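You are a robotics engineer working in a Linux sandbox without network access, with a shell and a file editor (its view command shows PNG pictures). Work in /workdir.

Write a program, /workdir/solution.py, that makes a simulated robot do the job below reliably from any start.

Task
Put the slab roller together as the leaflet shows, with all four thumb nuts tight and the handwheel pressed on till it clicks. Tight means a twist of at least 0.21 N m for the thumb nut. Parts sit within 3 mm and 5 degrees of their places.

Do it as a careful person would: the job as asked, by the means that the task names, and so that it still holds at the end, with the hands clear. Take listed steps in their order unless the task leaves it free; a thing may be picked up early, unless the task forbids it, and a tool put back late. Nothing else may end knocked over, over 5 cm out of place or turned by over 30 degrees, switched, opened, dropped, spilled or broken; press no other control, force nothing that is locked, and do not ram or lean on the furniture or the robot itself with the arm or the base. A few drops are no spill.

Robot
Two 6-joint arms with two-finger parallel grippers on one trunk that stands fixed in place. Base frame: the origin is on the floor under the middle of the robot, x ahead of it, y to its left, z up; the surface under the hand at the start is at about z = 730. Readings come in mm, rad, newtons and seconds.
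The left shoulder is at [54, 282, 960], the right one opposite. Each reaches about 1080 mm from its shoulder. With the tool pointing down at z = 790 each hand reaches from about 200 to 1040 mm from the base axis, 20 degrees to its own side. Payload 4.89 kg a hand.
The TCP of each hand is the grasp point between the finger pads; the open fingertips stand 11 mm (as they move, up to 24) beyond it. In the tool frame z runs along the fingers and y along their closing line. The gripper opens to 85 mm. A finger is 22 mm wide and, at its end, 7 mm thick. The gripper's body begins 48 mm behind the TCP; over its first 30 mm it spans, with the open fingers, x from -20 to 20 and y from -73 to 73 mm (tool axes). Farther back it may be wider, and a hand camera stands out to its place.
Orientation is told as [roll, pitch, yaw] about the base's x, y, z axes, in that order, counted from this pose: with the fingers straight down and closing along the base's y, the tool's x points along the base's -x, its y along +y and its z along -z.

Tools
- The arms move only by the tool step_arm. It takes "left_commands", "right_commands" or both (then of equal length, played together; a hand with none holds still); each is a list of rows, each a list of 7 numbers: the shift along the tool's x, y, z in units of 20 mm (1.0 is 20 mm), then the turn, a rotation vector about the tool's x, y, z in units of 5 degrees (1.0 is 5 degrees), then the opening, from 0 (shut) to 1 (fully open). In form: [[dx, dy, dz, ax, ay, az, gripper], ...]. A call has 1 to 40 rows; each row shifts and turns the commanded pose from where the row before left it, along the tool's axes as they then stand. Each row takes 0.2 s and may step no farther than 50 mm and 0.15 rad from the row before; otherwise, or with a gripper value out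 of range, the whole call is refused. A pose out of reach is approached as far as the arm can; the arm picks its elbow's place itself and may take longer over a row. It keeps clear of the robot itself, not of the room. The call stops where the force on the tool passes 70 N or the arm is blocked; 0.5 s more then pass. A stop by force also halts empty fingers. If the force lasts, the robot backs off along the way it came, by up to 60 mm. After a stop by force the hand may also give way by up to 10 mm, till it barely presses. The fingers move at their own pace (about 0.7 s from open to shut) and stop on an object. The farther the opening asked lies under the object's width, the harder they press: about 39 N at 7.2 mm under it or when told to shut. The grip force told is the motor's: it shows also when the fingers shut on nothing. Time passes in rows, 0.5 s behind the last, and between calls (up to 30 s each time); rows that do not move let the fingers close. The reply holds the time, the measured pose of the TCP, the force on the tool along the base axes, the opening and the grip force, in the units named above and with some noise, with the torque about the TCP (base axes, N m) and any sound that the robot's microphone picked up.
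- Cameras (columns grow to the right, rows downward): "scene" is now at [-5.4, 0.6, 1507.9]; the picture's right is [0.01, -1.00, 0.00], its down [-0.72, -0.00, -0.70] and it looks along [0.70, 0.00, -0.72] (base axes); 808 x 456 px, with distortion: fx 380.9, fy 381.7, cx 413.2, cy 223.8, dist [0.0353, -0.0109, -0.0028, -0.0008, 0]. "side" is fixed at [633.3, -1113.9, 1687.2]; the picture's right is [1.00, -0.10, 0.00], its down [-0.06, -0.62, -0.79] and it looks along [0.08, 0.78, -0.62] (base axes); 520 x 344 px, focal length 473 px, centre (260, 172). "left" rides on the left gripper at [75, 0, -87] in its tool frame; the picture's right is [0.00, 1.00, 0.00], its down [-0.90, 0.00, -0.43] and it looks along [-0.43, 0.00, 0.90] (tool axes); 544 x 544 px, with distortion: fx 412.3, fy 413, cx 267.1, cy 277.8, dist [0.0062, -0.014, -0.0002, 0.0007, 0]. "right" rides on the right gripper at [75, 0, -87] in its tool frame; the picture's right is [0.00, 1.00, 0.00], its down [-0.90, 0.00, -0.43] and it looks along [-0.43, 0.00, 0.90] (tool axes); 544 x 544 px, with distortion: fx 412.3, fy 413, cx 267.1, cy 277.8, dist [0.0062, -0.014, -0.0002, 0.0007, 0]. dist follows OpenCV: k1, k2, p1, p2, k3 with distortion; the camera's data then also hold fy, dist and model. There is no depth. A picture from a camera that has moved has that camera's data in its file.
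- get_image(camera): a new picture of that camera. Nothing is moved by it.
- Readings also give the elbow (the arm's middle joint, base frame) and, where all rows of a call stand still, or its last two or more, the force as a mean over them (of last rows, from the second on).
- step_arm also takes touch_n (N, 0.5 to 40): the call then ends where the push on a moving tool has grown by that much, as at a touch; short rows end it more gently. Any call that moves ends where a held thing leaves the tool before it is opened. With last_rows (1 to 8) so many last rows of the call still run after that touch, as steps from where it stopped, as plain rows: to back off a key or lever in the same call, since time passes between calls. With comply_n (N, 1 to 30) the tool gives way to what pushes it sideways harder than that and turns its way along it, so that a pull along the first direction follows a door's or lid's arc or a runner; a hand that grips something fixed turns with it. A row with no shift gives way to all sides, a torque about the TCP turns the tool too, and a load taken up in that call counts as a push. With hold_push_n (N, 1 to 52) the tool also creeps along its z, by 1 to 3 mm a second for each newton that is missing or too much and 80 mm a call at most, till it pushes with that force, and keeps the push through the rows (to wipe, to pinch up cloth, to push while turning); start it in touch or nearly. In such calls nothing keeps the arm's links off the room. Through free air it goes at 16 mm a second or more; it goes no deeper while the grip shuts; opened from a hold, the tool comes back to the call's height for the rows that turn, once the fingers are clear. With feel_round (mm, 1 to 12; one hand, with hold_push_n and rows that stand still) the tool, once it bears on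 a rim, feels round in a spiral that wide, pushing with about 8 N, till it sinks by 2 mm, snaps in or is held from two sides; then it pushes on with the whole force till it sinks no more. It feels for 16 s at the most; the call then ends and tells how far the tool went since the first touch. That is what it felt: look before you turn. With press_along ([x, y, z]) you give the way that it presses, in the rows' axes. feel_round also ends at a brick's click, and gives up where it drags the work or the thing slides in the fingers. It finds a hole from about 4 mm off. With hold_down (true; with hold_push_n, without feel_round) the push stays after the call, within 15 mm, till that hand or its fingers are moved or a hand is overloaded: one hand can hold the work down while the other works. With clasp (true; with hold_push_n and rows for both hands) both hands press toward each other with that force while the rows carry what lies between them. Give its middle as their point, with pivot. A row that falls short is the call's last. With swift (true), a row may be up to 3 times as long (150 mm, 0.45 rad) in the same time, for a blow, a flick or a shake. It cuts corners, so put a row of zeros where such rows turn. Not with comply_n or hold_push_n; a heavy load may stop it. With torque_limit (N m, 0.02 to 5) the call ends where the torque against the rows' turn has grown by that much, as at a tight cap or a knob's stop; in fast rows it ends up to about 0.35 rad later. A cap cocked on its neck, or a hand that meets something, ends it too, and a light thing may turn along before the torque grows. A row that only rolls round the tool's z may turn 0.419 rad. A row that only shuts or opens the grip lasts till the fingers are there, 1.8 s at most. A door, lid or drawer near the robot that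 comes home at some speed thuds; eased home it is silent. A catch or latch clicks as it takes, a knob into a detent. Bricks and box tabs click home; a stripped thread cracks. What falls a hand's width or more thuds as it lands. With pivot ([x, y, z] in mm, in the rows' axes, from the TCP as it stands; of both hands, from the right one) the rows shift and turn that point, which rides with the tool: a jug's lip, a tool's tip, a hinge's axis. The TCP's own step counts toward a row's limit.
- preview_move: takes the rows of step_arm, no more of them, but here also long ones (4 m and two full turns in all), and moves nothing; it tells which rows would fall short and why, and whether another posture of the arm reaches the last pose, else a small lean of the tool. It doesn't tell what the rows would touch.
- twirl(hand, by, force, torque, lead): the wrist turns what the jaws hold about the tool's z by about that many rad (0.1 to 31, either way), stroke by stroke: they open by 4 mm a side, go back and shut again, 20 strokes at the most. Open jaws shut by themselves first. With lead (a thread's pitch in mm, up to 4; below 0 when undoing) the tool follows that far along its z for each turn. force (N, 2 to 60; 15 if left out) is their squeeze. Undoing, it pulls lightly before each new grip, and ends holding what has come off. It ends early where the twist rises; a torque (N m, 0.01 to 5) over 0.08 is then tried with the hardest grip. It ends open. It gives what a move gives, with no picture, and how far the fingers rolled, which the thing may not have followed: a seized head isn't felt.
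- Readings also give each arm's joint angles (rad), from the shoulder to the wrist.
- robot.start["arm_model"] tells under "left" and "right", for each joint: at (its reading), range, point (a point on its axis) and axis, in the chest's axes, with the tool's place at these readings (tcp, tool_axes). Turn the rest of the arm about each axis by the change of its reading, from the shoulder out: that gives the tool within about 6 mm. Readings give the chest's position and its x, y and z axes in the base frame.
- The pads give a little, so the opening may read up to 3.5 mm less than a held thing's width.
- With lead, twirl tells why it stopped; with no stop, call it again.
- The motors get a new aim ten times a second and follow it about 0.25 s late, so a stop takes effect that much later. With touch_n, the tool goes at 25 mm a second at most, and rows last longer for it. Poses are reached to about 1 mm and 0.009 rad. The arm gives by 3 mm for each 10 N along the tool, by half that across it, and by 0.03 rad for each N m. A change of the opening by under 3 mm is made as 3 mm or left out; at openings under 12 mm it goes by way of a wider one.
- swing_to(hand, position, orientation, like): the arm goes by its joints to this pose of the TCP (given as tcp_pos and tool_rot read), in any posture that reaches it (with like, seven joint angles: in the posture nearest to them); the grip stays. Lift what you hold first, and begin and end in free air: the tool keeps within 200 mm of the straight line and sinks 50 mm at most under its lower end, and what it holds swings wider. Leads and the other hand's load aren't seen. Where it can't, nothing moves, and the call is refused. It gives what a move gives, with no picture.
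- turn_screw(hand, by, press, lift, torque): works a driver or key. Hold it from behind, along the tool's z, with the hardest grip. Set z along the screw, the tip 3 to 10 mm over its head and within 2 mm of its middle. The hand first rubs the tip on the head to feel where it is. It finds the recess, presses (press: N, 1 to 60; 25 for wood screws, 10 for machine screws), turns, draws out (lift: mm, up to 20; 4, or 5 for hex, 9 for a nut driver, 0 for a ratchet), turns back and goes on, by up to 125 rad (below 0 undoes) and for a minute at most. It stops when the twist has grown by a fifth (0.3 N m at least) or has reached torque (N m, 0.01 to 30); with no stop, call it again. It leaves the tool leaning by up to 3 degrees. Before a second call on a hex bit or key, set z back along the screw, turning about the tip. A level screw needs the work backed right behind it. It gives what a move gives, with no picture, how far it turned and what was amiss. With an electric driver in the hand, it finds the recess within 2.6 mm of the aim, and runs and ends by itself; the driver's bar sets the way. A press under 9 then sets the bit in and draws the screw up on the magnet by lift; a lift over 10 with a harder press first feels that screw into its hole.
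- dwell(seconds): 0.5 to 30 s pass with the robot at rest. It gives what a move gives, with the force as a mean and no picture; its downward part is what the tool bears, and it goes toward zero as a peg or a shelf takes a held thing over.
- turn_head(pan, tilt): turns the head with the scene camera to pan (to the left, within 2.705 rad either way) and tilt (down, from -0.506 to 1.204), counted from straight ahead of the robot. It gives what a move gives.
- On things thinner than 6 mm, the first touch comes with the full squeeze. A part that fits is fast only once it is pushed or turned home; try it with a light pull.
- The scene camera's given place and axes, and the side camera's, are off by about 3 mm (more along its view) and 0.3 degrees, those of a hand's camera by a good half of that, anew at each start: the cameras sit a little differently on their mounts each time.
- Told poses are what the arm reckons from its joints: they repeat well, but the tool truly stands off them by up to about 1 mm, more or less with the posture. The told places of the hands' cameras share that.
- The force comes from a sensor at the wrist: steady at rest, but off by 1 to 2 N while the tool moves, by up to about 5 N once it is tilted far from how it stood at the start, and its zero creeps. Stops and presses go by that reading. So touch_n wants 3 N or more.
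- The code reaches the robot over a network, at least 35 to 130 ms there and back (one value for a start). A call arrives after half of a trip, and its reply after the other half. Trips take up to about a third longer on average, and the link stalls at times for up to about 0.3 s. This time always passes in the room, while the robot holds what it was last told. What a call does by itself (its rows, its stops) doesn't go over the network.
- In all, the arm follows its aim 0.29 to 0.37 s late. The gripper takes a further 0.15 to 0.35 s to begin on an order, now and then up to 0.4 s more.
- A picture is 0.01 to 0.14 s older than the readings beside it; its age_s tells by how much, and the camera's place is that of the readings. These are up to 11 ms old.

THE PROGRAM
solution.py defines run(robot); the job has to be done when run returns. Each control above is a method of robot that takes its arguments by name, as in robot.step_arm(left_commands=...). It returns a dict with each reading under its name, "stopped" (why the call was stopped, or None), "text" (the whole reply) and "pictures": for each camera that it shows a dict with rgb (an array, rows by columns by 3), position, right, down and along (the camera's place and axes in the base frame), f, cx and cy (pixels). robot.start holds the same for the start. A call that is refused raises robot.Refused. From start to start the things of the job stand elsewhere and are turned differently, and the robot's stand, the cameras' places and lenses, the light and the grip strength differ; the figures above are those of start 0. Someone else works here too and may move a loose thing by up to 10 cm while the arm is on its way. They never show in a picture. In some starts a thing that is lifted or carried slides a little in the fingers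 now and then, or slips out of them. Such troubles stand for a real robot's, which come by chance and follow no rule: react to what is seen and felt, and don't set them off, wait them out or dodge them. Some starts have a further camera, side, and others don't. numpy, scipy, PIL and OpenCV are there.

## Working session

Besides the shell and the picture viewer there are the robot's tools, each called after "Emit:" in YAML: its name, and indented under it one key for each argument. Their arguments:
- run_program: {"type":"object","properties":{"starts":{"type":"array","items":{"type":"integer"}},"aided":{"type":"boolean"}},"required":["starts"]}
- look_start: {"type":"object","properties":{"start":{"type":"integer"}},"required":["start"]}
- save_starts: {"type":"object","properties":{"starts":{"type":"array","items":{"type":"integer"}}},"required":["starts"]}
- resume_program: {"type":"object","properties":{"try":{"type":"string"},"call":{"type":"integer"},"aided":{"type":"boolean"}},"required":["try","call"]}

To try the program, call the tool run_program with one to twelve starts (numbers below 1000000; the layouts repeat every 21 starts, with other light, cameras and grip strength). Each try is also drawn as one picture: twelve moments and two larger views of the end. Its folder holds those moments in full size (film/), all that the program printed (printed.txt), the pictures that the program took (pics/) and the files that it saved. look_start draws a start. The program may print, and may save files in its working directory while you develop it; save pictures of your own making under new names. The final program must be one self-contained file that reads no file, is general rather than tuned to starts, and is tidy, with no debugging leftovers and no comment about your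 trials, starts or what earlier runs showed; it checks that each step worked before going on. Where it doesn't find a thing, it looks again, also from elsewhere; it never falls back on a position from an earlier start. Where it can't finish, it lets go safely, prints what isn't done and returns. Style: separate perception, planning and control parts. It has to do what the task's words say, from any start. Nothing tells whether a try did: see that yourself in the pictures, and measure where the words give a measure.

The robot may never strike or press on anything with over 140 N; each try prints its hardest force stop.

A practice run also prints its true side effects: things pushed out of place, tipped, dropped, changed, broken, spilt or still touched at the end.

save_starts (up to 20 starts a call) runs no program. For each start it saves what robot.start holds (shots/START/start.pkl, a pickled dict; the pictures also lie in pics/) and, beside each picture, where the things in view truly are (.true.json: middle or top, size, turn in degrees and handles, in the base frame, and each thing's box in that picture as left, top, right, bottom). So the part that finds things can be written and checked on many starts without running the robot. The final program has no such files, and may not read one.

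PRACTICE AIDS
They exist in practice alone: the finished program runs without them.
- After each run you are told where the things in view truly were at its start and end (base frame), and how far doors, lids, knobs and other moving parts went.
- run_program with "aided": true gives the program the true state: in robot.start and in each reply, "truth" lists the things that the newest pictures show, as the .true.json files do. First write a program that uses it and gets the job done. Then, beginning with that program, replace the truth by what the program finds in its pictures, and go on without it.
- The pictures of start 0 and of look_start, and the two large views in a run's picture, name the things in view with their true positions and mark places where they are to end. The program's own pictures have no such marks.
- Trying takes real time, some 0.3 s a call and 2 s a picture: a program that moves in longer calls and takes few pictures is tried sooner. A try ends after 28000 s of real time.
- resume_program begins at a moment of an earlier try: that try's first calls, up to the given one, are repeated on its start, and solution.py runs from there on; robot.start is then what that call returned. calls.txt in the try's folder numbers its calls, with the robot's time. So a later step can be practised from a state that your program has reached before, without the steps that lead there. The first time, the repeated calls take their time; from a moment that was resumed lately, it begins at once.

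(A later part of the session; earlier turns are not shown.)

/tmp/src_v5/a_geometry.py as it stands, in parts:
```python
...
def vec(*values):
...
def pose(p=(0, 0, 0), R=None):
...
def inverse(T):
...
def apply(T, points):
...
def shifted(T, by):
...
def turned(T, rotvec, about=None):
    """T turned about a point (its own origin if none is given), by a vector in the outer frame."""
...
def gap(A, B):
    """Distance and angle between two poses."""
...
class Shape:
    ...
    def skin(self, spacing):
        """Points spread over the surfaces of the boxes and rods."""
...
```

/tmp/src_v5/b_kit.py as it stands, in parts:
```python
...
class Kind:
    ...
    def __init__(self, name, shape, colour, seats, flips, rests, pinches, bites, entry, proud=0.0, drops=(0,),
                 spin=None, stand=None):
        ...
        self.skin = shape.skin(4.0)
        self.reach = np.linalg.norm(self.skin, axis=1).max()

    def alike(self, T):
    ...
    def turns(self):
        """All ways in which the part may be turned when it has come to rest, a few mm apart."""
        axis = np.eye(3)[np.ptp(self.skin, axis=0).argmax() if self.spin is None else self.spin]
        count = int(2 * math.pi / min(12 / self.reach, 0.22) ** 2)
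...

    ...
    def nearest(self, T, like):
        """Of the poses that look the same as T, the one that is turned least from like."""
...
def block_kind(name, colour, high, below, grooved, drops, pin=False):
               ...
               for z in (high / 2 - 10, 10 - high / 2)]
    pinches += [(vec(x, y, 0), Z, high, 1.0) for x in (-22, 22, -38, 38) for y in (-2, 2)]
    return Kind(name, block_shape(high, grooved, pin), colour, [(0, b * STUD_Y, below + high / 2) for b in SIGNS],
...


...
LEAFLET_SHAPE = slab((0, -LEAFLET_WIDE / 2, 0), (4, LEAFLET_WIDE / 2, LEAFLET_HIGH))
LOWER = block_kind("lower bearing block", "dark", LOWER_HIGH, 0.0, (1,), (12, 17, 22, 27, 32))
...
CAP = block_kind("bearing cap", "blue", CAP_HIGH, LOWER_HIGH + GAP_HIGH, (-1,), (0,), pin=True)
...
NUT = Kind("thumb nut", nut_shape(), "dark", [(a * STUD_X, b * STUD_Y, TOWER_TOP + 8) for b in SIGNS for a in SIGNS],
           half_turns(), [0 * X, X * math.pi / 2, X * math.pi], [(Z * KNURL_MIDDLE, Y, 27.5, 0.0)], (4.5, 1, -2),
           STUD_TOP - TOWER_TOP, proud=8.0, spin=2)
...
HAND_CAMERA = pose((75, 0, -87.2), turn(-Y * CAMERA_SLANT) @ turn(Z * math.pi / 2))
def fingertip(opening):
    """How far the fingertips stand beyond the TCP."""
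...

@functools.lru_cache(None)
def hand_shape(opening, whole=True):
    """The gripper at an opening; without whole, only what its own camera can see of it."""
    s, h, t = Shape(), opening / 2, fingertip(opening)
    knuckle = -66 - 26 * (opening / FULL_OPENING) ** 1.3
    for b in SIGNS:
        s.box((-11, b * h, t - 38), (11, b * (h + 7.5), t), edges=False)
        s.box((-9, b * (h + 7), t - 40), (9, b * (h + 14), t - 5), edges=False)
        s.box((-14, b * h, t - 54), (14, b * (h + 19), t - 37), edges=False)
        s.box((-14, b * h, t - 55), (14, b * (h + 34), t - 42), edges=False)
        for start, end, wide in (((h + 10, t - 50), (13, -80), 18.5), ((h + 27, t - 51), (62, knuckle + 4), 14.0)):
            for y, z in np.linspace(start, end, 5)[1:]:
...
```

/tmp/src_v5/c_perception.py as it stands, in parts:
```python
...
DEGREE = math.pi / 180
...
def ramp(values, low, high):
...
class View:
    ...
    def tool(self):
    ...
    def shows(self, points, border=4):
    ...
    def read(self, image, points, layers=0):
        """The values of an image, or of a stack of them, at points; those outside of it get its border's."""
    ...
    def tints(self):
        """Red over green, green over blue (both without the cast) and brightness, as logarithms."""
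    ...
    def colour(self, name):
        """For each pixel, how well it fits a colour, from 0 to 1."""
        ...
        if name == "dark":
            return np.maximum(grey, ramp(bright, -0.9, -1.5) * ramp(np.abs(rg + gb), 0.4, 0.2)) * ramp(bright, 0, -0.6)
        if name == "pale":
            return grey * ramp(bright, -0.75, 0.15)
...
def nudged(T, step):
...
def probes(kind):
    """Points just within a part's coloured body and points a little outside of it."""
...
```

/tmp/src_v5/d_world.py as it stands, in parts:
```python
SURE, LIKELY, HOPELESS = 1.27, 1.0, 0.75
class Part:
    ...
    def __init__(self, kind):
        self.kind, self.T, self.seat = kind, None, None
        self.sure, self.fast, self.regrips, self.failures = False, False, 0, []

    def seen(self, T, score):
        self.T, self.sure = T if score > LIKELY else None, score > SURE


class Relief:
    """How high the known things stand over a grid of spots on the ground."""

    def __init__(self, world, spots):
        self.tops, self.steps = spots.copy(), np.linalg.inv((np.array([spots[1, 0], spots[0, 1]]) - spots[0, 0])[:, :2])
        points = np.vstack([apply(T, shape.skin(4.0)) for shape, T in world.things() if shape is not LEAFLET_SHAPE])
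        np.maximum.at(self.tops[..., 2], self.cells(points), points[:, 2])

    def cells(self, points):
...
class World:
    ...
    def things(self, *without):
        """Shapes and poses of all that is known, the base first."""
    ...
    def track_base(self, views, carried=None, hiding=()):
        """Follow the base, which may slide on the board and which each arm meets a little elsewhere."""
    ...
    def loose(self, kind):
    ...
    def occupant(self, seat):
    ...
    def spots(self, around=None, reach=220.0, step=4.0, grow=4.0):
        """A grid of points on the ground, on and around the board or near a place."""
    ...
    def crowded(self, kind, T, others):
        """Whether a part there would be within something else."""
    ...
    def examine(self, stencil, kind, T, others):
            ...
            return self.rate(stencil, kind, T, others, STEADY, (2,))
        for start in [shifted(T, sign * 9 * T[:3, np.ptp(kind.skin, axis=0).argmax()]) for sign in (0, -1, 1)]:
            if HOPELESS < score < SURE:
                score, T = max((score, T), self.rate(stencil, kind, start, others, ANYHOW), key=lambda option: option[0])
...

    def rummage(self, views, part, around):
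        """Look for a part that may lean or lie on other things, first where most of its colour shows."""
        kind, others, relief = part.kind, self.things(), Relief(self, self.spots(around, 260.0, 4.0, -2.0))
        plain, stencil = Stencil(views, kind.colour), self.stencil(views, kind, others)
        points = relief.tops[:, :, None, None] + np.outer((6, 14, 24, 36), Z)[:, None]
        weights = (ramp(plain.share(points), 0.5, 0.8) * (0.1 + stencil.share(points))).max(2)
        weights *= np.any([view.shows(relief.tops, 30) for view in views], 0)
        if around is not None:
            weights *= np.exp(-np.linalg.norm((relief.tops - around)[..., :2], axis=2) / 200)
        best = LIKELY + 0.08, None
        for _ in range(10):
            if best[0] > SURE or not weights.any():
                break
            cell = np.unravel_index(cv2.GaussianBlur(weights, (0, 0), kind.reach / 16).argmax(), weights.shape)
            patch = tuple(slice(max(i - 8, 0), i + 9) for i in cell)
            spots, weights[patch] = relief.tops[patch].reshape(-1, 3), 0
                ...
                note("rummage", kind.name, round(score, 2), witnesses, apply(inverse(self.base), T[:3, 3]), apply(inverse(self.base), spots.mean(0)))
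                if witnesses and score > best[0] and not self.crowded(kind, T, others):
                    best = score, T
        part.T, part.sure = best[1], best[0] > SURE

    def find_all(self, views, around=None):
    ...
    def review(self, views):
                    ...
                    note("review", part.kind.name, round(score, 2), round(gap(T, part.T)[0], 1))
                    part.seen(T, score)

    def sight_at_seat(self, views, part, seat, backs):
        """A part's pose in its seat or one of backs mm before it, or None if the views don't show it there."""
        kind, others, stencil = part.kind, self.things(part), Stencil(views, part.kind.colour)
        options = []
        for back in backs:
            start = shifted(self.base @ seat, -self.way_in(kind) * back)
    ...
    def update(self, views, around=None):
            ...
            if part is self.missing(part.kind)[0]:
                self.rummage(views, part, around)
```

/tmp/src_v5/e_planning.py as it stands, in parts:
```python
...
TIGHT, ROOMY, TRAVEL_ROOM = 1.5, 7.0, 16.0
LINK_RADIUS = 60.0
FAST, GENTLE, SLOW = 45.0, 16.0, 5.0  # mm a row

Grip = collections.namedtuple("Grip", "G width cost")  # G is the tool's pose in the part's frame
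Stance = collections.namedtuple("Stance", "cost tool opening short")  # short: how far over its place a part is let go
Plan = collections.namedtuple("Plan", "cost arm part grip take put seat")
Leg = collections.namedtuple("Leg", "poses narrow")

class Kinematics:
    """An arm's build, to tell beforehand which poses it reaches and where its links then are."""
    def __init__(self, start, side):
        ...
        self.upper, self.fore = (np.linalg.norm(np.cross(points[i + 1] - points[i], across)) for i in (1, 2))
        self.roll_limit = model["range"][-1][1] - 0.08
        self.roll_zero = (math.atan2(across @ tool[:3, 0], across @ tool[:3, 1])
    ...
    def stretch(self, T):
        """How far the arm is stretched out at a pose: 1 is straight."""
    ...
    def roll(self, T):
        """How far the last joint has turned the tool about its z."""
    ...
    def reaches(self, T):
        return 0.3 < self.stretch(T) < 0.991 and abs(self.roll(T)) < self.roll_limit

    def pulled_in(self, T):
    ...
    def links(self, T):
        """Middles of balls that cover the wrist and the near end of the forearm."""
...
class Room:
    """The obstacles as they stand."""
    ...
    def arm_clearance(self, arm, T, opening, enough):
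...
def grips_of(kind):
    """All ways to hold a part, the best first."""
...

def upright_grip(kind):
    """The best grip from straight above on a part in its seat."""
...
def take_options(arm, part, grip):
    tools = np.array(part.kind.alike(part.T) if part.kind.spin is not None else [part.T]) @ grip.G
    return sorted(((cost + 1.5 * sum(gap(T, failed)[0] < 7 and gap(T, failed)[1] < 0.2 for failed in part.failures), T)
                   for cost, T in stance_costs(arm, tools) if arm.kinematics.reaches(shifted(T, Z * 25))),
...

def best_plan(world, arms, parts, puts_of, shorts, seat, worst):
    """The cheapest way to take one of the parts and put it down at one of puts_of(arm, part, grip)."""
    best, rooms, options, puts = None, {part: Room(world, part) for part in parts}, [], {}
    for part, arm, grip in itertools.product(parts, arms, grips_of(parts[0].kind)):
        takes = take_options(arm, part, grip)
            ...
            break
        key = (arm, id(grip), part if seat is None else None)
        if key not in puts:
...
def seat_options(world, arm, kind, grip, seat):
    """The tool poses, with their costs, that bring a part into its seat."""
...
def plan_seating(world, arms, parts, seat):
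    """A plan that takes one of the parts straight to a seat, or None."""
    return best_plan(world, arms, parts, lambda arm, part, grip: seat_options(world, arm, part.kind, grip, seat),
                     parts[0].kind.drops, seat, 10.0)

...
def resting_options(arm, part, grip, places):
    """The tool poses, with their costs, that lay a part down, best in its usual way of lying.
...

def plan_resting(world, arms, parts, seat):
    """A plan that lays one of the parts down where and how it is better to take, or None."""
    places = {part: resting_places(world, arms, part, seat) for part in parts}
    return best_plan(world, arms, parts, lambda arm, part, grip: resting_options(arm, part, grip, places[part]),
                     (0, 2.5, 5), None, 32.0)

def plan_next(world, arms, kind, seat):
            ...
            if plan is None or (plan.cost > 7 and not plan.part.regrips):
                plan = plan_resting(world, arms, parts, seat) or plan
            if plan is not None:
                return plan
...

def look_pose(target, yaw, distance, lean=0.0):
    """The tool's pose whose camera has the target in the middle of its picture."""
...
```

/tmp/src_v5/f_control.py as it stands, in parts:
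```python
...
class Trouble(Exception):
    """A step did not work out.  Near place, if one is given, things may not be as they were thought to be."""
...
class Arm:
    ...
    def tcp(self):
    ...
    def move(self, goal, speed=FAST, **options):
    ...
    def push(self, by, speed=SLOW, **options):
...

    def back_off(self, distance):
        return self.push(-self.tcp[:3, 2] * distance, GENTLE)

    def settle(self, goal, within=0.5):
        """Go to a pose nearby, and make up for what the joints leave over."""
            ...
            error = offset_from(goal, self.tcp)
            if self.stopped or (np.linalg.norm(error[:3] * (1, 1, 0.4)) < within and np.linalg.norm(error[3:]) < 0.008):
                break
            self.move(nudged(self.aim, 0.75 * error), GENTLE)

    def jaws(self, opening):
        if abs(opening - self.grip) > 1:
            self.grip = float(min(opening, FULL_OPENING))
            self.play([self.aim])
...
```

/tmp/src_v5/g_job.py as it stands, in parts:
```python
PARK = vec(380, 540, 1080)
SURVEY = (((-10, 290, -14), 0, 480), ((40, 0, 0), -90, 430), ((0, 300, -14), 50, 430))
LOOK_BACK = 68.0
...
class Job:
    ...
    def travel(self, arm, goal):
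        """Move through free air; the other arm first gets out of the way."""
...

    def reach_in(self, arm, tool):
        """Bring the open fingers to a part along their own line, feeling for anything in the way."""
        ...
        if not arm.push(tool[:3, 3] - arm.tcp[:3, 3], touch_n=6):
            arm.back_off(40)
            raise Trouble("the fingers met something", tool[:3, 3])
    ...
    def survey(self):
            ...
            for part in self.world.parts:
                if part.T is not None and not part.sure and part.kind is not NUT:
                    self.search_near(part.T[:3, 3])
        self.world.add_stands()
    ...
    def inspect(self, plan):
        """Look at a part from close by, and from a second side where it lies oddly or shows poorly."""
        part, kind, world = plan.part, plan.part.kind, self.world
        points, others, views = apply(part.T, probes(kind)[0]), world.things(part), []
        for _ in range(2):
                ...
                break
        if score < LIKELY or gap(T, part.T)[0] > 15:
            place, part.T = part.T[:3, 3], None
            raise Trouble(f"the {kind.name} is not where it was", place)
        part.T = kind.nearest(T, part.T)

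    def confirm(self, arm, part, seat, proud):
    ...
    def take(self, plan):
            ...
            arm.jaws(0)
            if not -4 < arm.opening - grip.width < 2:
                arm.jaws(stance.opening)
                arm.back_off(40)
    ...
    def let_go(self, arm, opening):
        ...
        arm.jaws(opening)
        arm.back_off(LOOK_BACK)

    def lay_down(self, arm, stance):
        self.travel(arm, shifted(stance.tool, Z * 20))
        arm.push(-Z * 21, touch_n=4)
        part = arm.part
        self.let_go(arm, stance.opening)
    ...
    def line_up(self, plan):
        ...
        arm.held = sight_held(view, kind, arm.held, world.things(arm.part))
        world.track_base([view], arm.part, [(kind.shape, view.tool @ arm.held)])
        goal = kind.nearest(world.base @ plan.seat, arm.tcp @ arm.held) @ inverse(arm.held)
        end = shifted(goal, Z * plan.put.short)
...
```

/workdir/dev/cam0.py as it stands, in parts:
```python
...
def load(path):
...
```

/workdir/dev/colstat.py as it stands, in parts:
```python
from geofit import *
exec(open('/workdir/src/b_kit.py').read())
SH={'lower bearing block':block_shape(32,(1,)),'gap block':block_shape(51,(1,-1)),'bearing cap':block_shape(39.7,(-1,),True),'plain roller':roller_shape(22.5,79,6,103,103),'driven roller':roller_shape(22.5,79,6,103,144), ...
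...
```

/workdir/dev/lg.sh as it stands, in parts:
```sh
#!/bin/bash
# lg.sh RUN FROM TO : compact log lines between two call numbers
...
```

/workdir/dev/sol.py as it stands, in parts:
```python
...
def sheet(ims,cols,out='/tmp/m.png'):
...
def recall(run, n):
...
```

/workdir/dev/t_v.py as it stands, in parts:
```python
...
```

```bash
cd /workdir && dev/lg.sh 016_start106 216 221 | cut -c1-170; dev/lg.sh 016_start106 233 243 | cut -c1-170;  dev/lg.sh 016_start106 268 276 | cut -c1-170;  dev/lg.sh 016_start106 287 295 | cut -c1-170; dev/lg.sh 016_start106 305 316 | cut -c1-170
```

```text
#216 514.0 r [562.6 262.7 801.8] e[-0.4 0.1 1.1] r[-0. 0.1 0.1] F[-0.5 0.1 1.1] o22.1/0 {'touch_n': 4} ROW 5 (right hand): touch
#217 515.8 r [562.6 262.7 801.8] e[-0.4 0.1 0. ] r[-0. 0.1 0.1] F[-0.5 0. 0.6] o29.6/30 
#218 517.6 r [600.6 244.5 847.1] e[-4.1 5.7 -2.7] r[0. -0.2 -0.6] F[-9.1 10.9 -5.4] o28.6/30 
STATE 218
PLAN bearing cap seat right c7.7 g1.6 w22.0 take 4.0 l60 o14 put 1.2 l30 s0 from [545. 273. 792.] real 850 cpu 170
#219 519.7 r [601.3 244.7 849. ] e[3. 13.7 -75.8] r[-0. -0.3 -0.5] F[-0.6 3. 0.8] o29.2/30 {'touch_n': 9} ROW 2 (right hand): touch
 TROUBLE a move was stopped (ROW 2 (right hand): touch
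#220 523.8 r [594.3 236.3 923.5] e[-4. 5.3 -1.3] r[0.1 -0.2 -0.5] F[-0.5 0.4 -0.1] o29.6/30 {'touch_n': 9} 
#221 528.5 r [378.2 -539.2 1079.3] e[-1.8 0.8 -0.7] r[0.2 -0. -0.1] F[-0.6 0.7 -0.8] o29.6/30 
#233 549.1 r [461.1 233. 868.3] e[-34.2 -68.2 39.6] r[13.1 -1. -7.3] F[-0.4 1.9 -1.6] o36.7/36 
#234 550.2 r [461. 233. 868.2] e[-34.3 -68.2 39.5] r[13.1 -1. -7.3] F[-0.2 2.2 -1.8] o36.7/36 
#235 551.2 r [461. 232.9 867.2] e[-25.7 -51.3 28.6] r[9.8 -0.8 -5.5] F[-0.4 1.7 -1.2] o36.4/36 
#236 552.2 r [461. 232.9 867.1] e[-25.7 -51.2 28.8] r[9.8 -0.8 -5.5] F[-0.5 1.8 -1.1] o36.4/36 
#237 553.2 r [461. 232.9 867.2] e[-25.7 -51.2 28.9] r[9.8 -0.8 -5.5] F[-0.5 1.8 -1.4] o36.4/36 
#238 554.2 r [461. 232.9 867.2] e[-25.7 -51.2 28.9] r[9.8 -0.8 -5.5] F[-0.5 1.9 -1.4] o36.4/36 
#239 559.0 r [521.4 287. 810.9] e[-0.1 0.7 -0.1] r[0. -0. -0.] F[-0.5 1.5 -1.8] o36.7/36 {'touch_n': 6} 
#240 560.6 r [521.3 286.9 810.8] e[-0.2 0.4 -0.2] r[0. -0. -0.] F[-0.8 1.8 -1.6] o0.0/0 
#241 562.2 r [521.3 286.9 810.8] e[-0.1 0.3 -0.1] r[0. -0. -0.] F[-0.4 1.7 -1.4] o36.0/36 
#242 563.6 r [495.2 301.4 832.9] e[2.1 -1.2 -1.4] r[0. -0. -0.] F[0. 2.1 -1.6] o36.0/36 
 TROUBLE the fingers missed the bearing cap
#243 569.2 r [380.4 -539.9 1080. ] e[0.4 0.1 0. ] r[0.1 -0.2 0.1] F[0. 1.1 -0.3] o36.0/36 
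#268 635.5 r [449.6 221.9 880.2] e[-31.4 -78.6 39.6] r[14.8 -1.4 -9.2] F[-0.5 1.3 -1.6] o36.0/36 
#269 636.5 r [449.6 221.9 880.2] e[-31.4 -78.6 39.6] r[14.8 -1.4 -9.2] F[-0.5 1.6 -1.6] o36.0/36 
#270 637.5 r [450.4 223.1 880.1] e[-22.8 -57.7 29.6] r[11.1 -1. -6.9] F[-0.6 1.5 -1.7] o36.0/36 
#271 638.5 r [450.3 223.1 880.1] e[-23.1 -58. 29.6] r[11.1 -1. -6.9] F[-0.5 1.5 -1.7] o36.0/36 
#272 639.5 r [450.3 223.1 880.1] e[-23. -58. 29.6] r[11.1 -1. -6.9] F[-0.5 1.6 -1.5] o36.0/36 
#273 640.5 r [450.3 223.1 880.1] e[-23. -58. 29.6] r[11.1 -1. -6.9] F[-0.6 1.5 -1.8] o36.0/36 
#274 644.0 r [482.8 258.6 847.6] e[-24.4 -26.8 24.6] r[-0. 0. 0.1] F[-0.5 1.8 -1.4] o36.0/36 {'touch_n': 6} ROW 14 (right hand): touch
#275 645.2 r [475.6 262.4 853.8] e[20.6 -12.4 -17.6] r[-0. 0. -0.] F[-0.7 1.8 -1.6] o36.0/36 
 TROUBLE the fingers met something
#276 650.1 r [382.1 -540.3 1080.3] e[2.1 -0.3 0.3] r[0.2 -0.3 0.4] F[-0.9 1. -0.6] o36.0/36 
#287 669.0 r [457.5 233.6 878.4] e[-30.2 -69.6 49.7] r[12.9 -1.7 -7.6] F[-0.8 2.3 -1.6] o36.0/36 
#288 670.0 r [457.5 233.6 878.5] e[-30.2 -69.6 49.8] r[12.9 -1.7 -7.6] F[-0.7 2.1 -1.7] o36.0/36 
#289 671.0 r [457.5 233.6 878.5] e[-22.7 -52.2 37.3] r[9.7 -1.3 -5.7] F[-0.9 2.3 -1.7] o36.0/36 
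#290 672.0 r [457.5 233.6 878.5] e[-22.7 -52.2 37.3] r[9.7 -1.3 -5.7] F[-1. 2.4 -1.8] o36.0/36 
#291 673.0 r [457.5 233.6 878.5] e[-22.7 -52.2 37.3] r[9.7 -1.3 -5.7] F[-0.9 2.4 -1.7] o36.0/36 
#292 674.0 r [457.5 233.6 878.5] e[-22.7 -52.2 37.3] r[9.7 -1.3 -5.7] F[-0.9 2.2 -1.7] o36.0/36 
#293 677.1 r [484.7 259.4 845.5] e[-28.9 -28.2 34.5] r[0. -0.1 -0. ] F[-0.8 2.4 -2.1] o36.0/36 {'touch_n': 6} ROW 12 (right hand): touch
#294 678.4 r [476.5 265. 853. ] e[19.7 -11.5 -16. ] r[0. -0.1 -0. ] F[-0.2 1.8 -2. ] o36.0/36 
 TROUBLE the fingers met something
#295 683.4 r [379.1 -539.4 1081.7] e[-0.9 0.6 1.7] r[0.1 0.2 0.1] F[-0.7 0.8 -0.6] o36.0/36 
#305 703.0 r [488.7 302. 868.4] e[0.8 -0.9 27.3] r[2.3 3.9 0.2] F[0.3 1.6 -1.5] o36.0/36 
#306 704.0 r [488.8 301.9 868.4] e[0.9 -1. 27.3] r[2.3 3.9 0.2] F[0.1 1.5 -1.7] o36.0/36 
#307 705.0 r [488.8 302. 868.4] e[0.7 -0.7 20.5] r[1.7 2.9 0.1] F[0.1 1.6 -1.8] o36.0/36 
#308 706.0 r [488.8 301.9 868.4] e[0.7 -0.8 20.5] r[1.7 2.9 0.1] F[0.3 1.7 -1.6] o36.0/36 
#309 706.9 r [488.8 301.9 868.4] e[0.7 -0.8 20.5] r[1.7 2.9 0.1] F[0.2 1.7 -1.9] o36.0/36 
#310 707.9 r [488.8 302. 868.4] e[0.7 -0.7 20.5] r[1.7 2.9 0.1] F[0.2 1.7 -1.8] o36.0/36 
#311 710.9 r [514.1 286.9 822.3] e[0.3 -0.4 -1.3] r[-0. 0. 0.] F[-0.6 2. -1.1] o36.0/36 {'touch_n': 6} 
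#312 712.5 r [514.2 286.9 822.6] e[0.3 -0.3 -0.6] r[-0. 0. 0.] F[-0.5 2.1 -0.3] o22.1/0 
#313 714.1 r [514.2 287.2 847.6] e[0.2 0.1 -0.4] r[0. 0.1 -0.1] F[-0.4 2.2 -4. ] o22.1/0 
#314 720.7 r [629.6 155. 973.1] e[-0. 0.4 0.2] r[-0.1 0. -0.1] F[-0.7 0.9 -3.9] o22.1/0 
#315 722.2 r [630. 154.7 956.5] e[0.4 0.1 0.5] r[-0. -0. -0.2] F[-0.4 0.4 -3.4] o22.1/0 {'touch_n': 9} 
#316 look right bias [0.22 0.01 -0.27]
 in hand bearing cap 0.89 [0.1 -0.03 0.71 -0.04 -4.07 0.05]
 in hand again 0.88 [0.11 -0.04 0.67 -0.04 -4.18 0.07]
 base 0.81 [0.24 0.03 0.53 0. -0. 0.09]
```

```bash
cd /workdir/dev && cat > t_self.py <<'E'
from crops import *
def dists(k,side,T):
    L=k.links(T); s=1 if side=='right' else -1
    sh=k.shoulder*(1,-1,1); pk=PARK*(1,s,1)
    return np.linalg.norm((L-sh)[:,:2],axis=1).min(), np.linalg.norm((L-pk)[:,:2],axis=1).min()
rows=[]
for f in sorted(glob.glob('/workdir/runs/01[3456]_*/look*.pkl')):
    d=pickle.load(open(f,'rb')); k=Kinematics(d['state']['start'],d['side']); T=d['told']@inverse(HAND_CAMERA)
    rows.append((*dists(k,d['side'],T),f[14:],d['side'],T[:3,3].round()))
for r in sorted(rows,key=lambda r:r[0])[:8]: print(r)
for r in sorted(rows,key=lambda r:r[1])[:8]: print(r)
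v,W,d=recall('016_start106',232); arms=arms_from(d); part=W.loose(CAP)[0]; seat=[s for s in CAP.seats if W.occupant(s) is None][0]
P=plan_seating(W,arms[1:],[part],seat); print(show(P,W)); k=arms[1].kinematics
for T in (P.take.tool,P.take.tool@pose(-Z*35)):
    print(T[:3,3].round(),T[:3,2].round(2),dists(k,'right',T),k.links(T).round().tolist())
T=nudged(T,np.r_[-34.2,-68.2,39.6,vec(13.1,-1,-7.3)*DEGREE]); print(T[:3,3].round(),dists(k,'right',T),k.links(T).round().tolist())
print(d['state']['start']['arm_model']['right']['range'])
E
python t_self.py | sed 's/np.float64(\([0-9]*\)\.[0-9]*)/\1/g'
```

```text
(242, 241, '016_start106/look0267.pkl', 'right', array([449., 222., 880.]))
(242, 241, '016_start106/look0265.pkl', 'right', array([449., 221., 880.]))
(243, 228, '016_start106/look0302.pkl', 'right', array([453., 230., 880.]))
(245, 231, '016_start106/look0284.pkl', 'right', array([454., 226., 870.]))
(245, 232, '016_start106/look0286.pkl', 'right', array([454., 226., 870.]))
(246, 231, '016_start106/look0230.pkl', 'right', array([460., 231., 868.]))
(246, 231, '016_start106/look0232.pkl', 'right', array([460., 231., 868.]))
(253, 176, '016_start102/look0153.pkl', 'right', array([503., 267., 869.]))
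(253, 176, '016_start102/look0153.pkl', 'right', array([503., 267., 869.]))
(358, 215, '016_start106/look0304.pkl', 'right', array([500., 294., 883.]))
(400, 225, '013_start32/look0403.pkl', 'left', array([ 560., -224.,  825.]))
(243, 228, '016_start106/look0302.pkl', 'right', array([453., 230., 880.]))
(246, 231, '016_start106/look0232.pkl', 'right', array([460., 231., 868.]))
(246, 231, '016_start106/look0230.pkl', 'right', array([460., 231., 868.]))
(245, 231, '016_start106/look0284.pkl', 'right', array([454., 226., 870.]))
(245, 232, '016_start106/look0286.pkl', 'right', array([454., 226., 870.]))
bearing c seat r c7.7 g1.0 take 4.1 l60 o14 put 1.8 l30 s0 from [-113.  210.   36.] to [  0.  92. 103.]
[521. 286. 812.] [ 0.76 -0.42 -0.5 ] (260, 157) [[338.0, 388.0, 933.0], [315.0, 344.0, 935.0], [291.0, 300.0, 937.0], [350.0, 269.0, 937.0], [410.0, 237.0, 937.0], [376.0, 174.0, 973.0], [343.0, 111.0, 1010.0]]
[495. 301. 830.] [ 0.76 -0.42 -0.5 ] (233, 152) [[312.0, 403.0, 951.0], [290.0, 358.0, 956.0], [268.0, 314.0, 960.0], [328.0, 284.0, 960.0], [389.0, 255.0, 960.0], [357.0, 189.0, 993.0], [325.0, 124.0, 1026.0]]
[460. 233. 869.] (245, 231) [[288.0, 328.0, 1010.0], [265.0, 283.0, 1012.0], [243.0, 239.0, 1015.0], [303.0, 208.0, 1015.0], [362.0, 178.0, 1015.0], [332.0, 117.0, 1057.0], [301.0, 56.0, 1098.0]]
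[[-2.96706, 2.96706], [-1.65806, 1.95477], [0.0, 0.0], [0.03491, 2.86234], [-1.15192, 4.76475], [-2.96706, 2.96706], [-3.05433, 3.05433]]
```

```bash
cd /workdir/dev && python t_v.py 016_start103 700,-175,775 90 "lower bearing block" 127 129 143 145 147 149 154 157; cd ..;  dev/lg.sh 016_start103 130 141 | cut -c1-140
```

```text
#130 408.9 r [687.3 -198.6 883.8] e[0.1 -0. -0.4] r[0. -0. -0.1] F[0.8 -1. -0.5] o36.4/36 
#131 411.6 r [687.3 -198.5 834.3] e[0.1 0.1 0.1] r[0.1 0.1 -0.1] F[0.9 -0.5 -0.1] o36.4/36 {'touch_n': 9} 
#132 412.5 r [687.3 -198.5 834.4] e[0.1 0.1 0.2] r[0.1 0.1 -0.1] F[0.6 -0.2 -0.2] o36.4/36 
#133 414.7 r [704.4 -198.1 803. ] e[-0.2 0.6 -0.7] r[0.1 0.1 -0.1] F[0.6 -0.5 -0.5] o36.4/36 {'touch_n': 6} 
#134 416.0 r [704.6 -198. 803.2] e[0. 0.5 -0.3] r[0. 0.1 -0.1] F[0.6 -0.6 -0.3] o22.8/0 
#135 417.5 r [704.6 -198.1 827.7] e[0. 0.3 -0.7] r[0. 0. -0.] F[1.1 -0.7 -1.2] o22.8/0 
#136 422.7 r [678.9 -152.5 824. ] e[0.2 0.2 0. ] r[-0.1 -0.3 0.1] F[0.8 -0.9 -0.2] o22.1/0 
#137 424.4 r [679.4 -152.8 799.1] e[0.7 -0.1 0.1] r[0.1 -0.3 0.1] F[0.4 -0.9 -0.2] o22.1/0 {'touch_n': 9} 
#138 425.6 r [679.8 -152.9 794.7] e[0.9 -0.2 16.7] r[0.1 -0.4 0. ] F[0.8 -1.1 -0.3] o22.1/0 {'touch_n': 4} ROW 3 (right hand): touch
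#139 426.9 r [679. -152.7 795.1] e[0.1 0. 0.4] r[0.1 0.1 -0.1] F[0.8 -0.5 -0.3] o29.9/30 
#140 428.6 r [635.6 -152.6 847.2] e[0.3 0.2 0.3] r[0.1 0.1 -0. ] F[1. -1. -0.5] o29.9/30 
STATE 140
PLAN lower bearing block seat right c3.0 g0.0 w22.0 take 0.0 l0 o14 put 2.3 l0 s27 from [682. -153. 757.] real 1038 cpu 290
#141 432.8 r [682.2 -153. 846.1] e[0.2 -0.2 0.2] r[0.1 0. -0.1] F[0.2 -0.1 0.4] o29.9/30 
```

View /tmp/m.png

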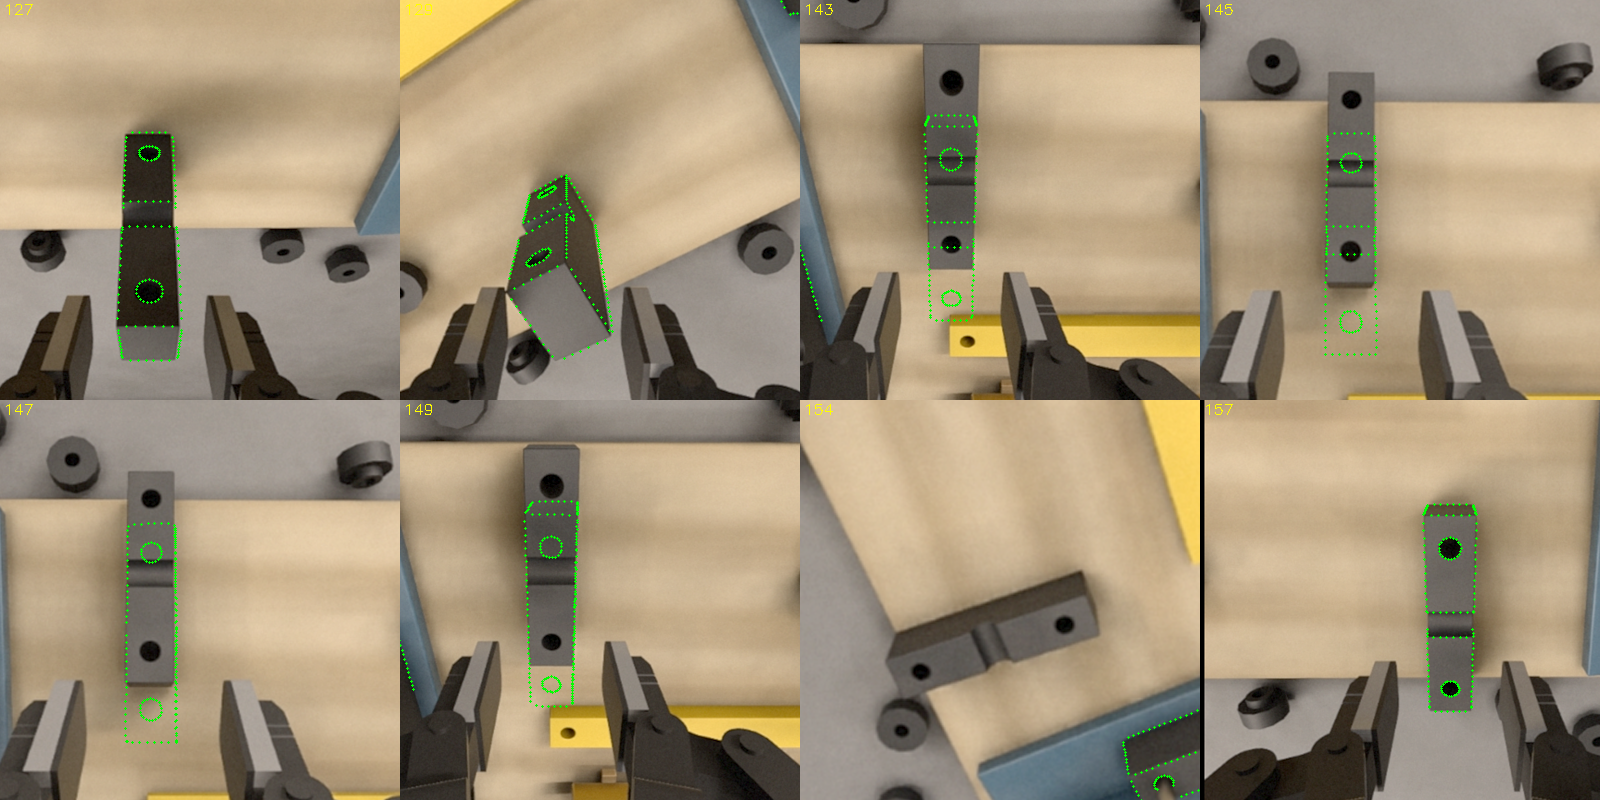

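```bash
cd /workdir && for r in runs/013_start* runs/014_start* runs/015_* runs/016_*; do awk -v r=${r#runs/} '/^#/{n=substr($1,2)+0} /close look/{s=$0; sub(/ \[.*/,"",s); k=split(s,a," "); tot++; if (a[k]<1.27 && a[k]>0.8 && s !~ /nut/) printf "%s:%s:%s:%s  ", r,n,a[3],a[k]}' $r/log.txt; done | fold -w 200; cd dev; cat > t_dark.py <<'E'
from crops import *
ims=[]
for run,n in [('016_start103',127),('016_start103',129),('016_start103',143),('016_start103',154)]:
    v,W,d=recall(run,n); rg,gb,b=v.tints(); ims+=[v.rgb[::2,::2],np.repeat((v.colour('dark')*255).astype(np.uint8)[::2,::2,None],3,2)]
    if n<130:
        T=W.loose(LOWER)[0].T; P=apply(T,probes(LOWER)[0]); print(np.percentile(v.read(rg,P),[10,50,90]),np.percentile(v.read(gb,P),[10,50,90]),np.percentile(v.read(b,P)-np.median(b),[10,50,90]))
sheet(ims,4)
E
python t_dark.py
```

```text
015_start30:65:lower:0.99  015_start30:67:lower:1.11  015_start30:69:lower:0.93  015_start30:107:lower:1.11  015_start30:109:lower:0.96  015_start30:117:lower:1.09  015_start30:119:lower:1.0  015_star
t37:166:gap:1.11  015_start37:168:gap:0.91  015_start37:212:gap:1.2  015_start37:214:gap:0.98  015_start37:254:gap:0.87  016_start102:204:bearing:1.16  016_start102:206:bearing:1.05  016_start103:127:
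lower:1.09  016_start103:129:lower:1.01  016_start103:143:lower:1.07  016_start103:145:lower:1.05  016_start103:147:lower:1.24  016_start103:149:lower:0.99  016_start103:206:gap:1.04  016_start103:208
:gap:0.96  016_start103:216:gap:0.92  016_start103:218:gap:0.98  016_start103:226:gap:0.95  016_start103:228:gap:0.99  016_start103:236:gap:0.96  016_start103:246:gap:1.15  016_start103:248:gap:0.93  
016_start103:256:gap:1.13  016_start103:258:gap:0.98  016_start103:491:bearing:1.09  016_start103:507:bearing:1.17  016_start115:187:bearing:0.94  016_start117:148:bearing:1.16  016_start117:178:beari
ng:1.24  016_start120:163:bearing:1.18  016_start120:165:bearing:1.26  [0.   0.12 0.21] [0.02 0.23 0.34] [-1.84 -1.68 -1.13]
[0.   0.12 0.16] [0.01 0.22 0.31] [-1.23 -1.02 -0.4 ]
```

View /tmp/m.png

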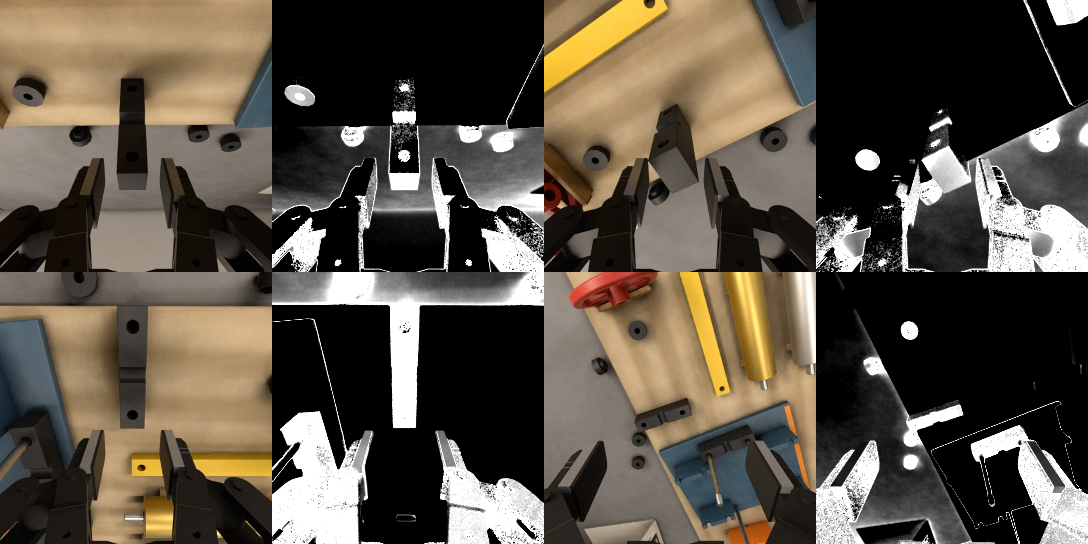

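```bash
cd /workdir && python - <<'E'
def edit(p, *pairs):
    s=open(p).read()
    for a,b in pairs:
        assert s.count(a)==1,(p,a,s.count(a))
        s=s.replace(a,b)
    open(p,'w').write(s)
edit('src/c_perception.py',
('''            return np.maximum(grey, ramp(bright, -0.9, -1.5) * ramp(np.abs(rg + gb), 0.4, 0.2)) * ramp(bright, 0, -0.6)
''','''            shaded = ramp(bright, -0.75, -1.25) * ramp(rg + gb, -0.4, -0.2) * ramp(rg + gb, 0.62, 0.45)
            return np.maximum(grey, shaded) * ramp(bright, 0, -0.6)
'''))
edit('src/b_kit.py',
('''Z, high, 1.0) for x in''','''Z, high, 0.4 + abs(x) / 25) for x in'''))
edit('src/d_world.py',
('''        self.sure, self.fast, self.regrips, self.failures = False, False, 0, []

    def seen(self, T, score):
        self.T, self.sure = T if score > LIKELY else None, score > SURE
''','''        self.score, self.fast, self.regrips, self.failures = 0.0, False, 0, []

    def seen(self, T, score):
        self.T, self.score = T if score > LIKELY else None, score

    @property
    def doubtful(self):
        """Whether it lies loose and fits the pictures less well than it should; small nuts often do."""
        return self.T is not None and self.seat is None and self.score < SURE and self.kind is not NUT
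'''),
('''        for start in [shifted(T, sign * 9 * T[:3, np.ptp(kind.skin, axis=0).argmax()]) for sign in (0, -1, 1)]:
''','''        for start in [shifted(T, by * T[:3, kind.lengthwise]) for by in (0, -9, 9, -20, 20, -32, 32)]:
'''),
('''    def rummage(self, views, part, around):
        """Look for a part that may lean or lie on other things, first where most of its colour shows."""
        kind, others, relief = part.kind, self.things(), Relief(self, self.spots(around, 260.0, 4.0, -2.0))
''','''    def rummage(self, views, part, around, reach):
        """Look for a part that may lean or lie on other things, first where most of its colour shows."""
        kind, others = part.kind, self.things(part)
        relief = Relief(self.spots(around, reach + kind.reach, 4.0, -2.0), others)
'''),
('''        weights *= np.any([view.shows(relief.tops, 30) for view in views], 0)
        if around is not None:
            weights *= np.exp(-np.linalg.norm((relief.tops - around)[..., :2], axis=2) / 200)
        best = LIKELY + 0.08, None
        for _ in range(10):
            if best[0] > SURE or not weights.any():
                break
''','''        away = np.linalg.norm((relief.tops - around)[..., :2], axis=2)
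        weights *= np.exp(-away / 200) * (away < reach) * np.any([view.shows(relief.tops, 30) for view in views], 0)
        for _ in range(10):
            to_beat = LIKELY + 0.08 if part.T is None else part.score
            if to_beat > SURE or not weights.any():
                break
'''),
('''                if witnesses and score > best[0] and not self.crowded(kind, T, others):
                    best = score, T
        part.T, part.sure = best[1], best[0] > SURE
''','''                if witnesses and score > to_beat and not self.crowded(kind, T, others):
                    part.seen(T, score)
'''),
('''            cell = np.unravel_index(cv2.GaussianBlur(weights, (0, 0), kind.reach / 16).argmax(), weights.shape)
''','''            blurred = cv2.GaussianBlur(weights, (0, 0), kind.reach / 16) * (weights > 0)
            cell = np.unravel_index(blurred.argmax(), weights.shape)
'''),
('''                self.rummage(views, part, around)
''','''                self.rummage(views, part, self.base[:3, 3] if around is None else around, 450.0)
        for part in self.parts:
            if part.doubtful:
                self.rummage(views, part, part.T[:3, 3], 45.0)
'''),
('''    def __init__(self, world, spots):
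        self.tops, self.steps = spots.copy(), np.linalg.inv((np.array([spots[1, 0], spots[0, 1]]) - spots[0, 0])[:, :2])
        points = np.vstack([apply(T, shape.skin(4.0)) for shape, T in world.things() if shape is not LEAFLET_SHAPE])
        np.maximum.at(self.tops[..., 2], self.cells(points), points[:, 2])
''','''    def __init__(self, spots, things):
        self.tops, self.steps = spots.copy(), np.linalg.inv((np.array([spots[1, 0], spots[0, 1]]) - spots[0, 0])[:, :2])
        points = np.vstack([apply(T, shape.skin(4.0)) for shape, T in things if shape is not LEAFLET_SHAPE])
        points = points[np.linalg.norm((spots[self.cells(points)] - points)[:, :2], axis=1) < 4]
        np.maximum.at(self.tops[..., 2], self.cells(points), points[:, 2])
'''))
edit('src/b_kit.py',
('''        self.reach = np.linalg.norm(self.skin, axis=1).max()
''','''        self.reach, self.lengthwise = np.linalg.norm(self.skin, axis=1).max(), np.ptp(self.skin, axis=0).argmax()
'''),
('''np.eye(3)[np.ptp(self.skin, axis=0).argmax() if self.spin is None else self.spin]''','''np.eye(3)[self.lengthwise if self.spin is None else self.spin]'''))
edit('src/e_planning.py',
('''FAST, GENTLE, SLOW = 45.0, 16.0, 5.0  # mm a row

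Grip = collections.namedtuple("Grip", "G width cost")  # G is the tool's pose in the part's frame
''','''FAST, GENTLE, SLOW = 45.0, 16.0, 5.0  # mm a row
PARK = vec(380, 540, 1080)  # where the left hand waits; the right one does opposite

# G is the tool's pose in the part's frame.  Till the fingers shut, the tool stands off it by cant.
Grip = collections.namedtuple("Grip", "G width cost cant", defaults=[np.eye(4)])
'''),
('''        self.roll_limit = model''','''        self.other_arm = np.linspace(self.shoulder * (1, -1, 1), PARK * (1, -np.sign(self.shoulder[1]), 1), 5)[:, :2]
        self.roll_limit = model'''),
('''        return 0.3 < self.stretch(T) < 0.991 and abs(self.roll(T)) < self.roll_limit
''','''        """Whether the arm gets to a pose, with its wrist well away from the other arm as that waits."""
        return (0.3 < self.stretch(T) < 0.991 and abs(self.roll(T)) < self.roll_limit
                and np.linalg.norm(self.other_arm - T[:2, 3] + self.hand * T[:2, 2], axis=1).min() > 270)
'''),
('''def upright_grip(kind):''','''@functools.lru_cache(None)
def canted_grips_of(kind):
    """Ways to get a part out of a corner: the pads meet it askew and turn it as they shut."""
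    grips = []
    for grip, angle, draw in itertools.product(grips_of(kind), vec(-20, -10, 10, 20) * DEGREE, (0, 4)):
        cant = turned(pose(-Z * draw), X * angle, Z * (fingertip(grip.width) - 6))
        grips.append(grip._replace(cost=grip.cost + 6 * abs(angle) + draw / 3, cant=cant))
    return grips


def upright_grip(kind):'''),
('''else [part.T]) @ grip.G
    return sorted(((cost + 1.5''','''else [part.T]) @ grip.G @ grip.cant
    return sorted(((cost + 1.5'''),
('''def best_plan(world, arms, parts, puts_of, shorts, seat, worst):''','''def best_plan(world, arms, parts, grips, puts_of, shorts, seat, worst):'''),
('''itertools.product(parts, arms, grips_of(parts[0].kind)):''','''itertools.product(parts, arms, grips):'''),
('''        key = (arm, id(grip), part if seat is None else None)''','''        key = (arm, id(grip.G), part if seat is None else None)'''),
('''    return best_plan(world, arms, parts, lambda arm, part, grip: seat_options(world, arm, part.kind, grip, seat),
                     parts[0].kind.drops, seat, 10.0)''','''    kind = parts[0].kind
    return best_plan(world, arms, parts, grips_of(kind),
                     lambda arm, part, grip: seat_options(world, arm, kind, grip, seat), kind.drops, seat, 10.0)'''),
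('''def plan_resting(world, arms, parts, seat):''','''def plan_resting(world, arms, parts, grips, seat):'''),
('''    return best_plan(world, arms, parts, lambda arm, part, grip: resting_options(arm, part, grip, places[part]),
                     (0, 2.5, 5), None, 32.0)''','''    return best_plan(world, arms, parts, grips, lambda arm, part, grip: resting_options(arm, part, grip, places[part]),
                     (0, 2.5, 5), None, 36.0)'''),
('''                plan = plan_resting(world, arms, parts, seat) or plan
''','''                plan = (plan_resting(world, arms, parts, grips_of(kind), seat) or plan
                        or plan_resting(world, arms, parts, canted_grips_of(kind), seat))
'''),
('''def look_pose(target''','''def plan_retreat(room, arm, distance):
    """The shift that draws the open hand back along its fingers or, where that way is too narrow, upward."""
    def narrowest(way):
        return min(room.arm_clearance(arm, shifted(arm.tcp, way * s), arm.opening, 2 * TIGHT)
                   for s in np.arange(distance, 15, -8))

    return distance * max((-arm.tcp[:3, 2], Z), key=narrowest)


def look_pose(target'''))
edit('src/f_control.py',
('''    def back_off(self, distance):
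        return self.push(-self.tcp[:3, 2] * distance, GENTLE)

''',''),
('''            self.move(nudged(self.aim, 0.75 * error), GENTLE)
''','''            self.move(nudged(self.aim, 0.75 * error), GENTLE)
        if gap(self.tcp, goal)[0] > 6:
            self.aim = self.tcp
            raise Trouble(f"the {self.side} hand does not get to its place")
'''),
('''            if self.stopped or (np.linalg.norm(error[:3] * (1, 1, 0.4)) < within and np.linalg.norm(error[3:]) < 0.008):
''','''            distance = np.linalg.norm(error[:3] * (1, 1, 0.4))
            if self.stopped or distance > 12 or (distance < within and np.linalg.norm(error[3:]) < 0.008):
'''))
s=open('src/g_job.py').read()
s=s.replace('arm.back_off(40)','self.back_off(arm, 40)').replace('arm.back_off(LOOK_BACK)','self.back_off(arm, LOOK_BACK)')
open('src/g_job.py','w').write(s)
edit('src/g_job.py',
('''PARK = vec(380, 540, 1080)
''',''),
('''    def reach_in(self''','''    def back_off(self, arm, distance, part=None):
        arm.push(plan_retreat(Room(self.world, part), arm, distance), GENTLE)

    def reach_in(self'''),
('''                if part.T is not None and not part.sure and part.kind is not NUT:
''','''                if part.doubtful:
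'''),
('''        if score < LIKELY or gap(T, part.T)[0] > 15:
            place, part.T = part.T[:3, 3], None
            raise Trouble(f"the {kind.name} is not where it was", place)
        part.T = kind.nearest(T, part.T)
''','''        part.seen(T, score)
        if part.doubtful:
            world.rummage(views, part, T[:3, 3], 45.0)
        if part.T is None or gap(part.T, expected)[0] > 15:
            raise Trouble(f"the {kind.name} is not where it was", expected[:3, 3])
        part.T = kind.nearest(part.T, expected)
'''),
('''        part, kind, world = plan.part, plan.part.kind, self.world
        points''','''        part, kind, expected, world = plan.part, plan.part.kind, plan.part.T, self.world
        points'''),
('''            if not -4 < arm.opening - grip.width < 2:
                arm.jaws(stance.opening)''','''            if not -4 < arm.opening - grip.width < 5:
                arm.jaws(stance.opening)'''),
('''        self.travel(arm, shifted(stance.tool, Z * 20))
''','''        self.travel(arm, shifted(stance.tool, Z * 20))
        arm.settle(shifted(stance.tool, Z * 20), 2.0)
'''),
('''        world.track_base([view], arm.part, [(kind.shape, view.tool @ arm.held)])
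''','''        if not world.track_base([view], arm.part, [(kind.shape, view.tool @ arm.held)]):
            raise Trouble("the base is not where it was", world.base[:3, 3])
'''))
E
grep -n "back_off\|let_go" src/*.py
```

```text
src/g_job.py:40:    def back_off(self, arm, distance, part=None):
src/g_job.py:48:            self.back_off(arm, 40)
src/g_job.py:179:                self.back_off(arm, 40)
src/g_job.py:188:    def let_go(self, arm, opening):
src/g_job.py:191:        self.back_off(arm, LOOK_BACK)
src/g_job.py:198:        self.let_go(arm, stance.opening)
src/g_job.py:248:                self.let_go(arm, plan.put.opening)
src/g_job.py:277:        self.back_off(arm, LOOK_BACK)
src/g_job.py:308:        self.back_off(arm, LOOK_BACK)
```

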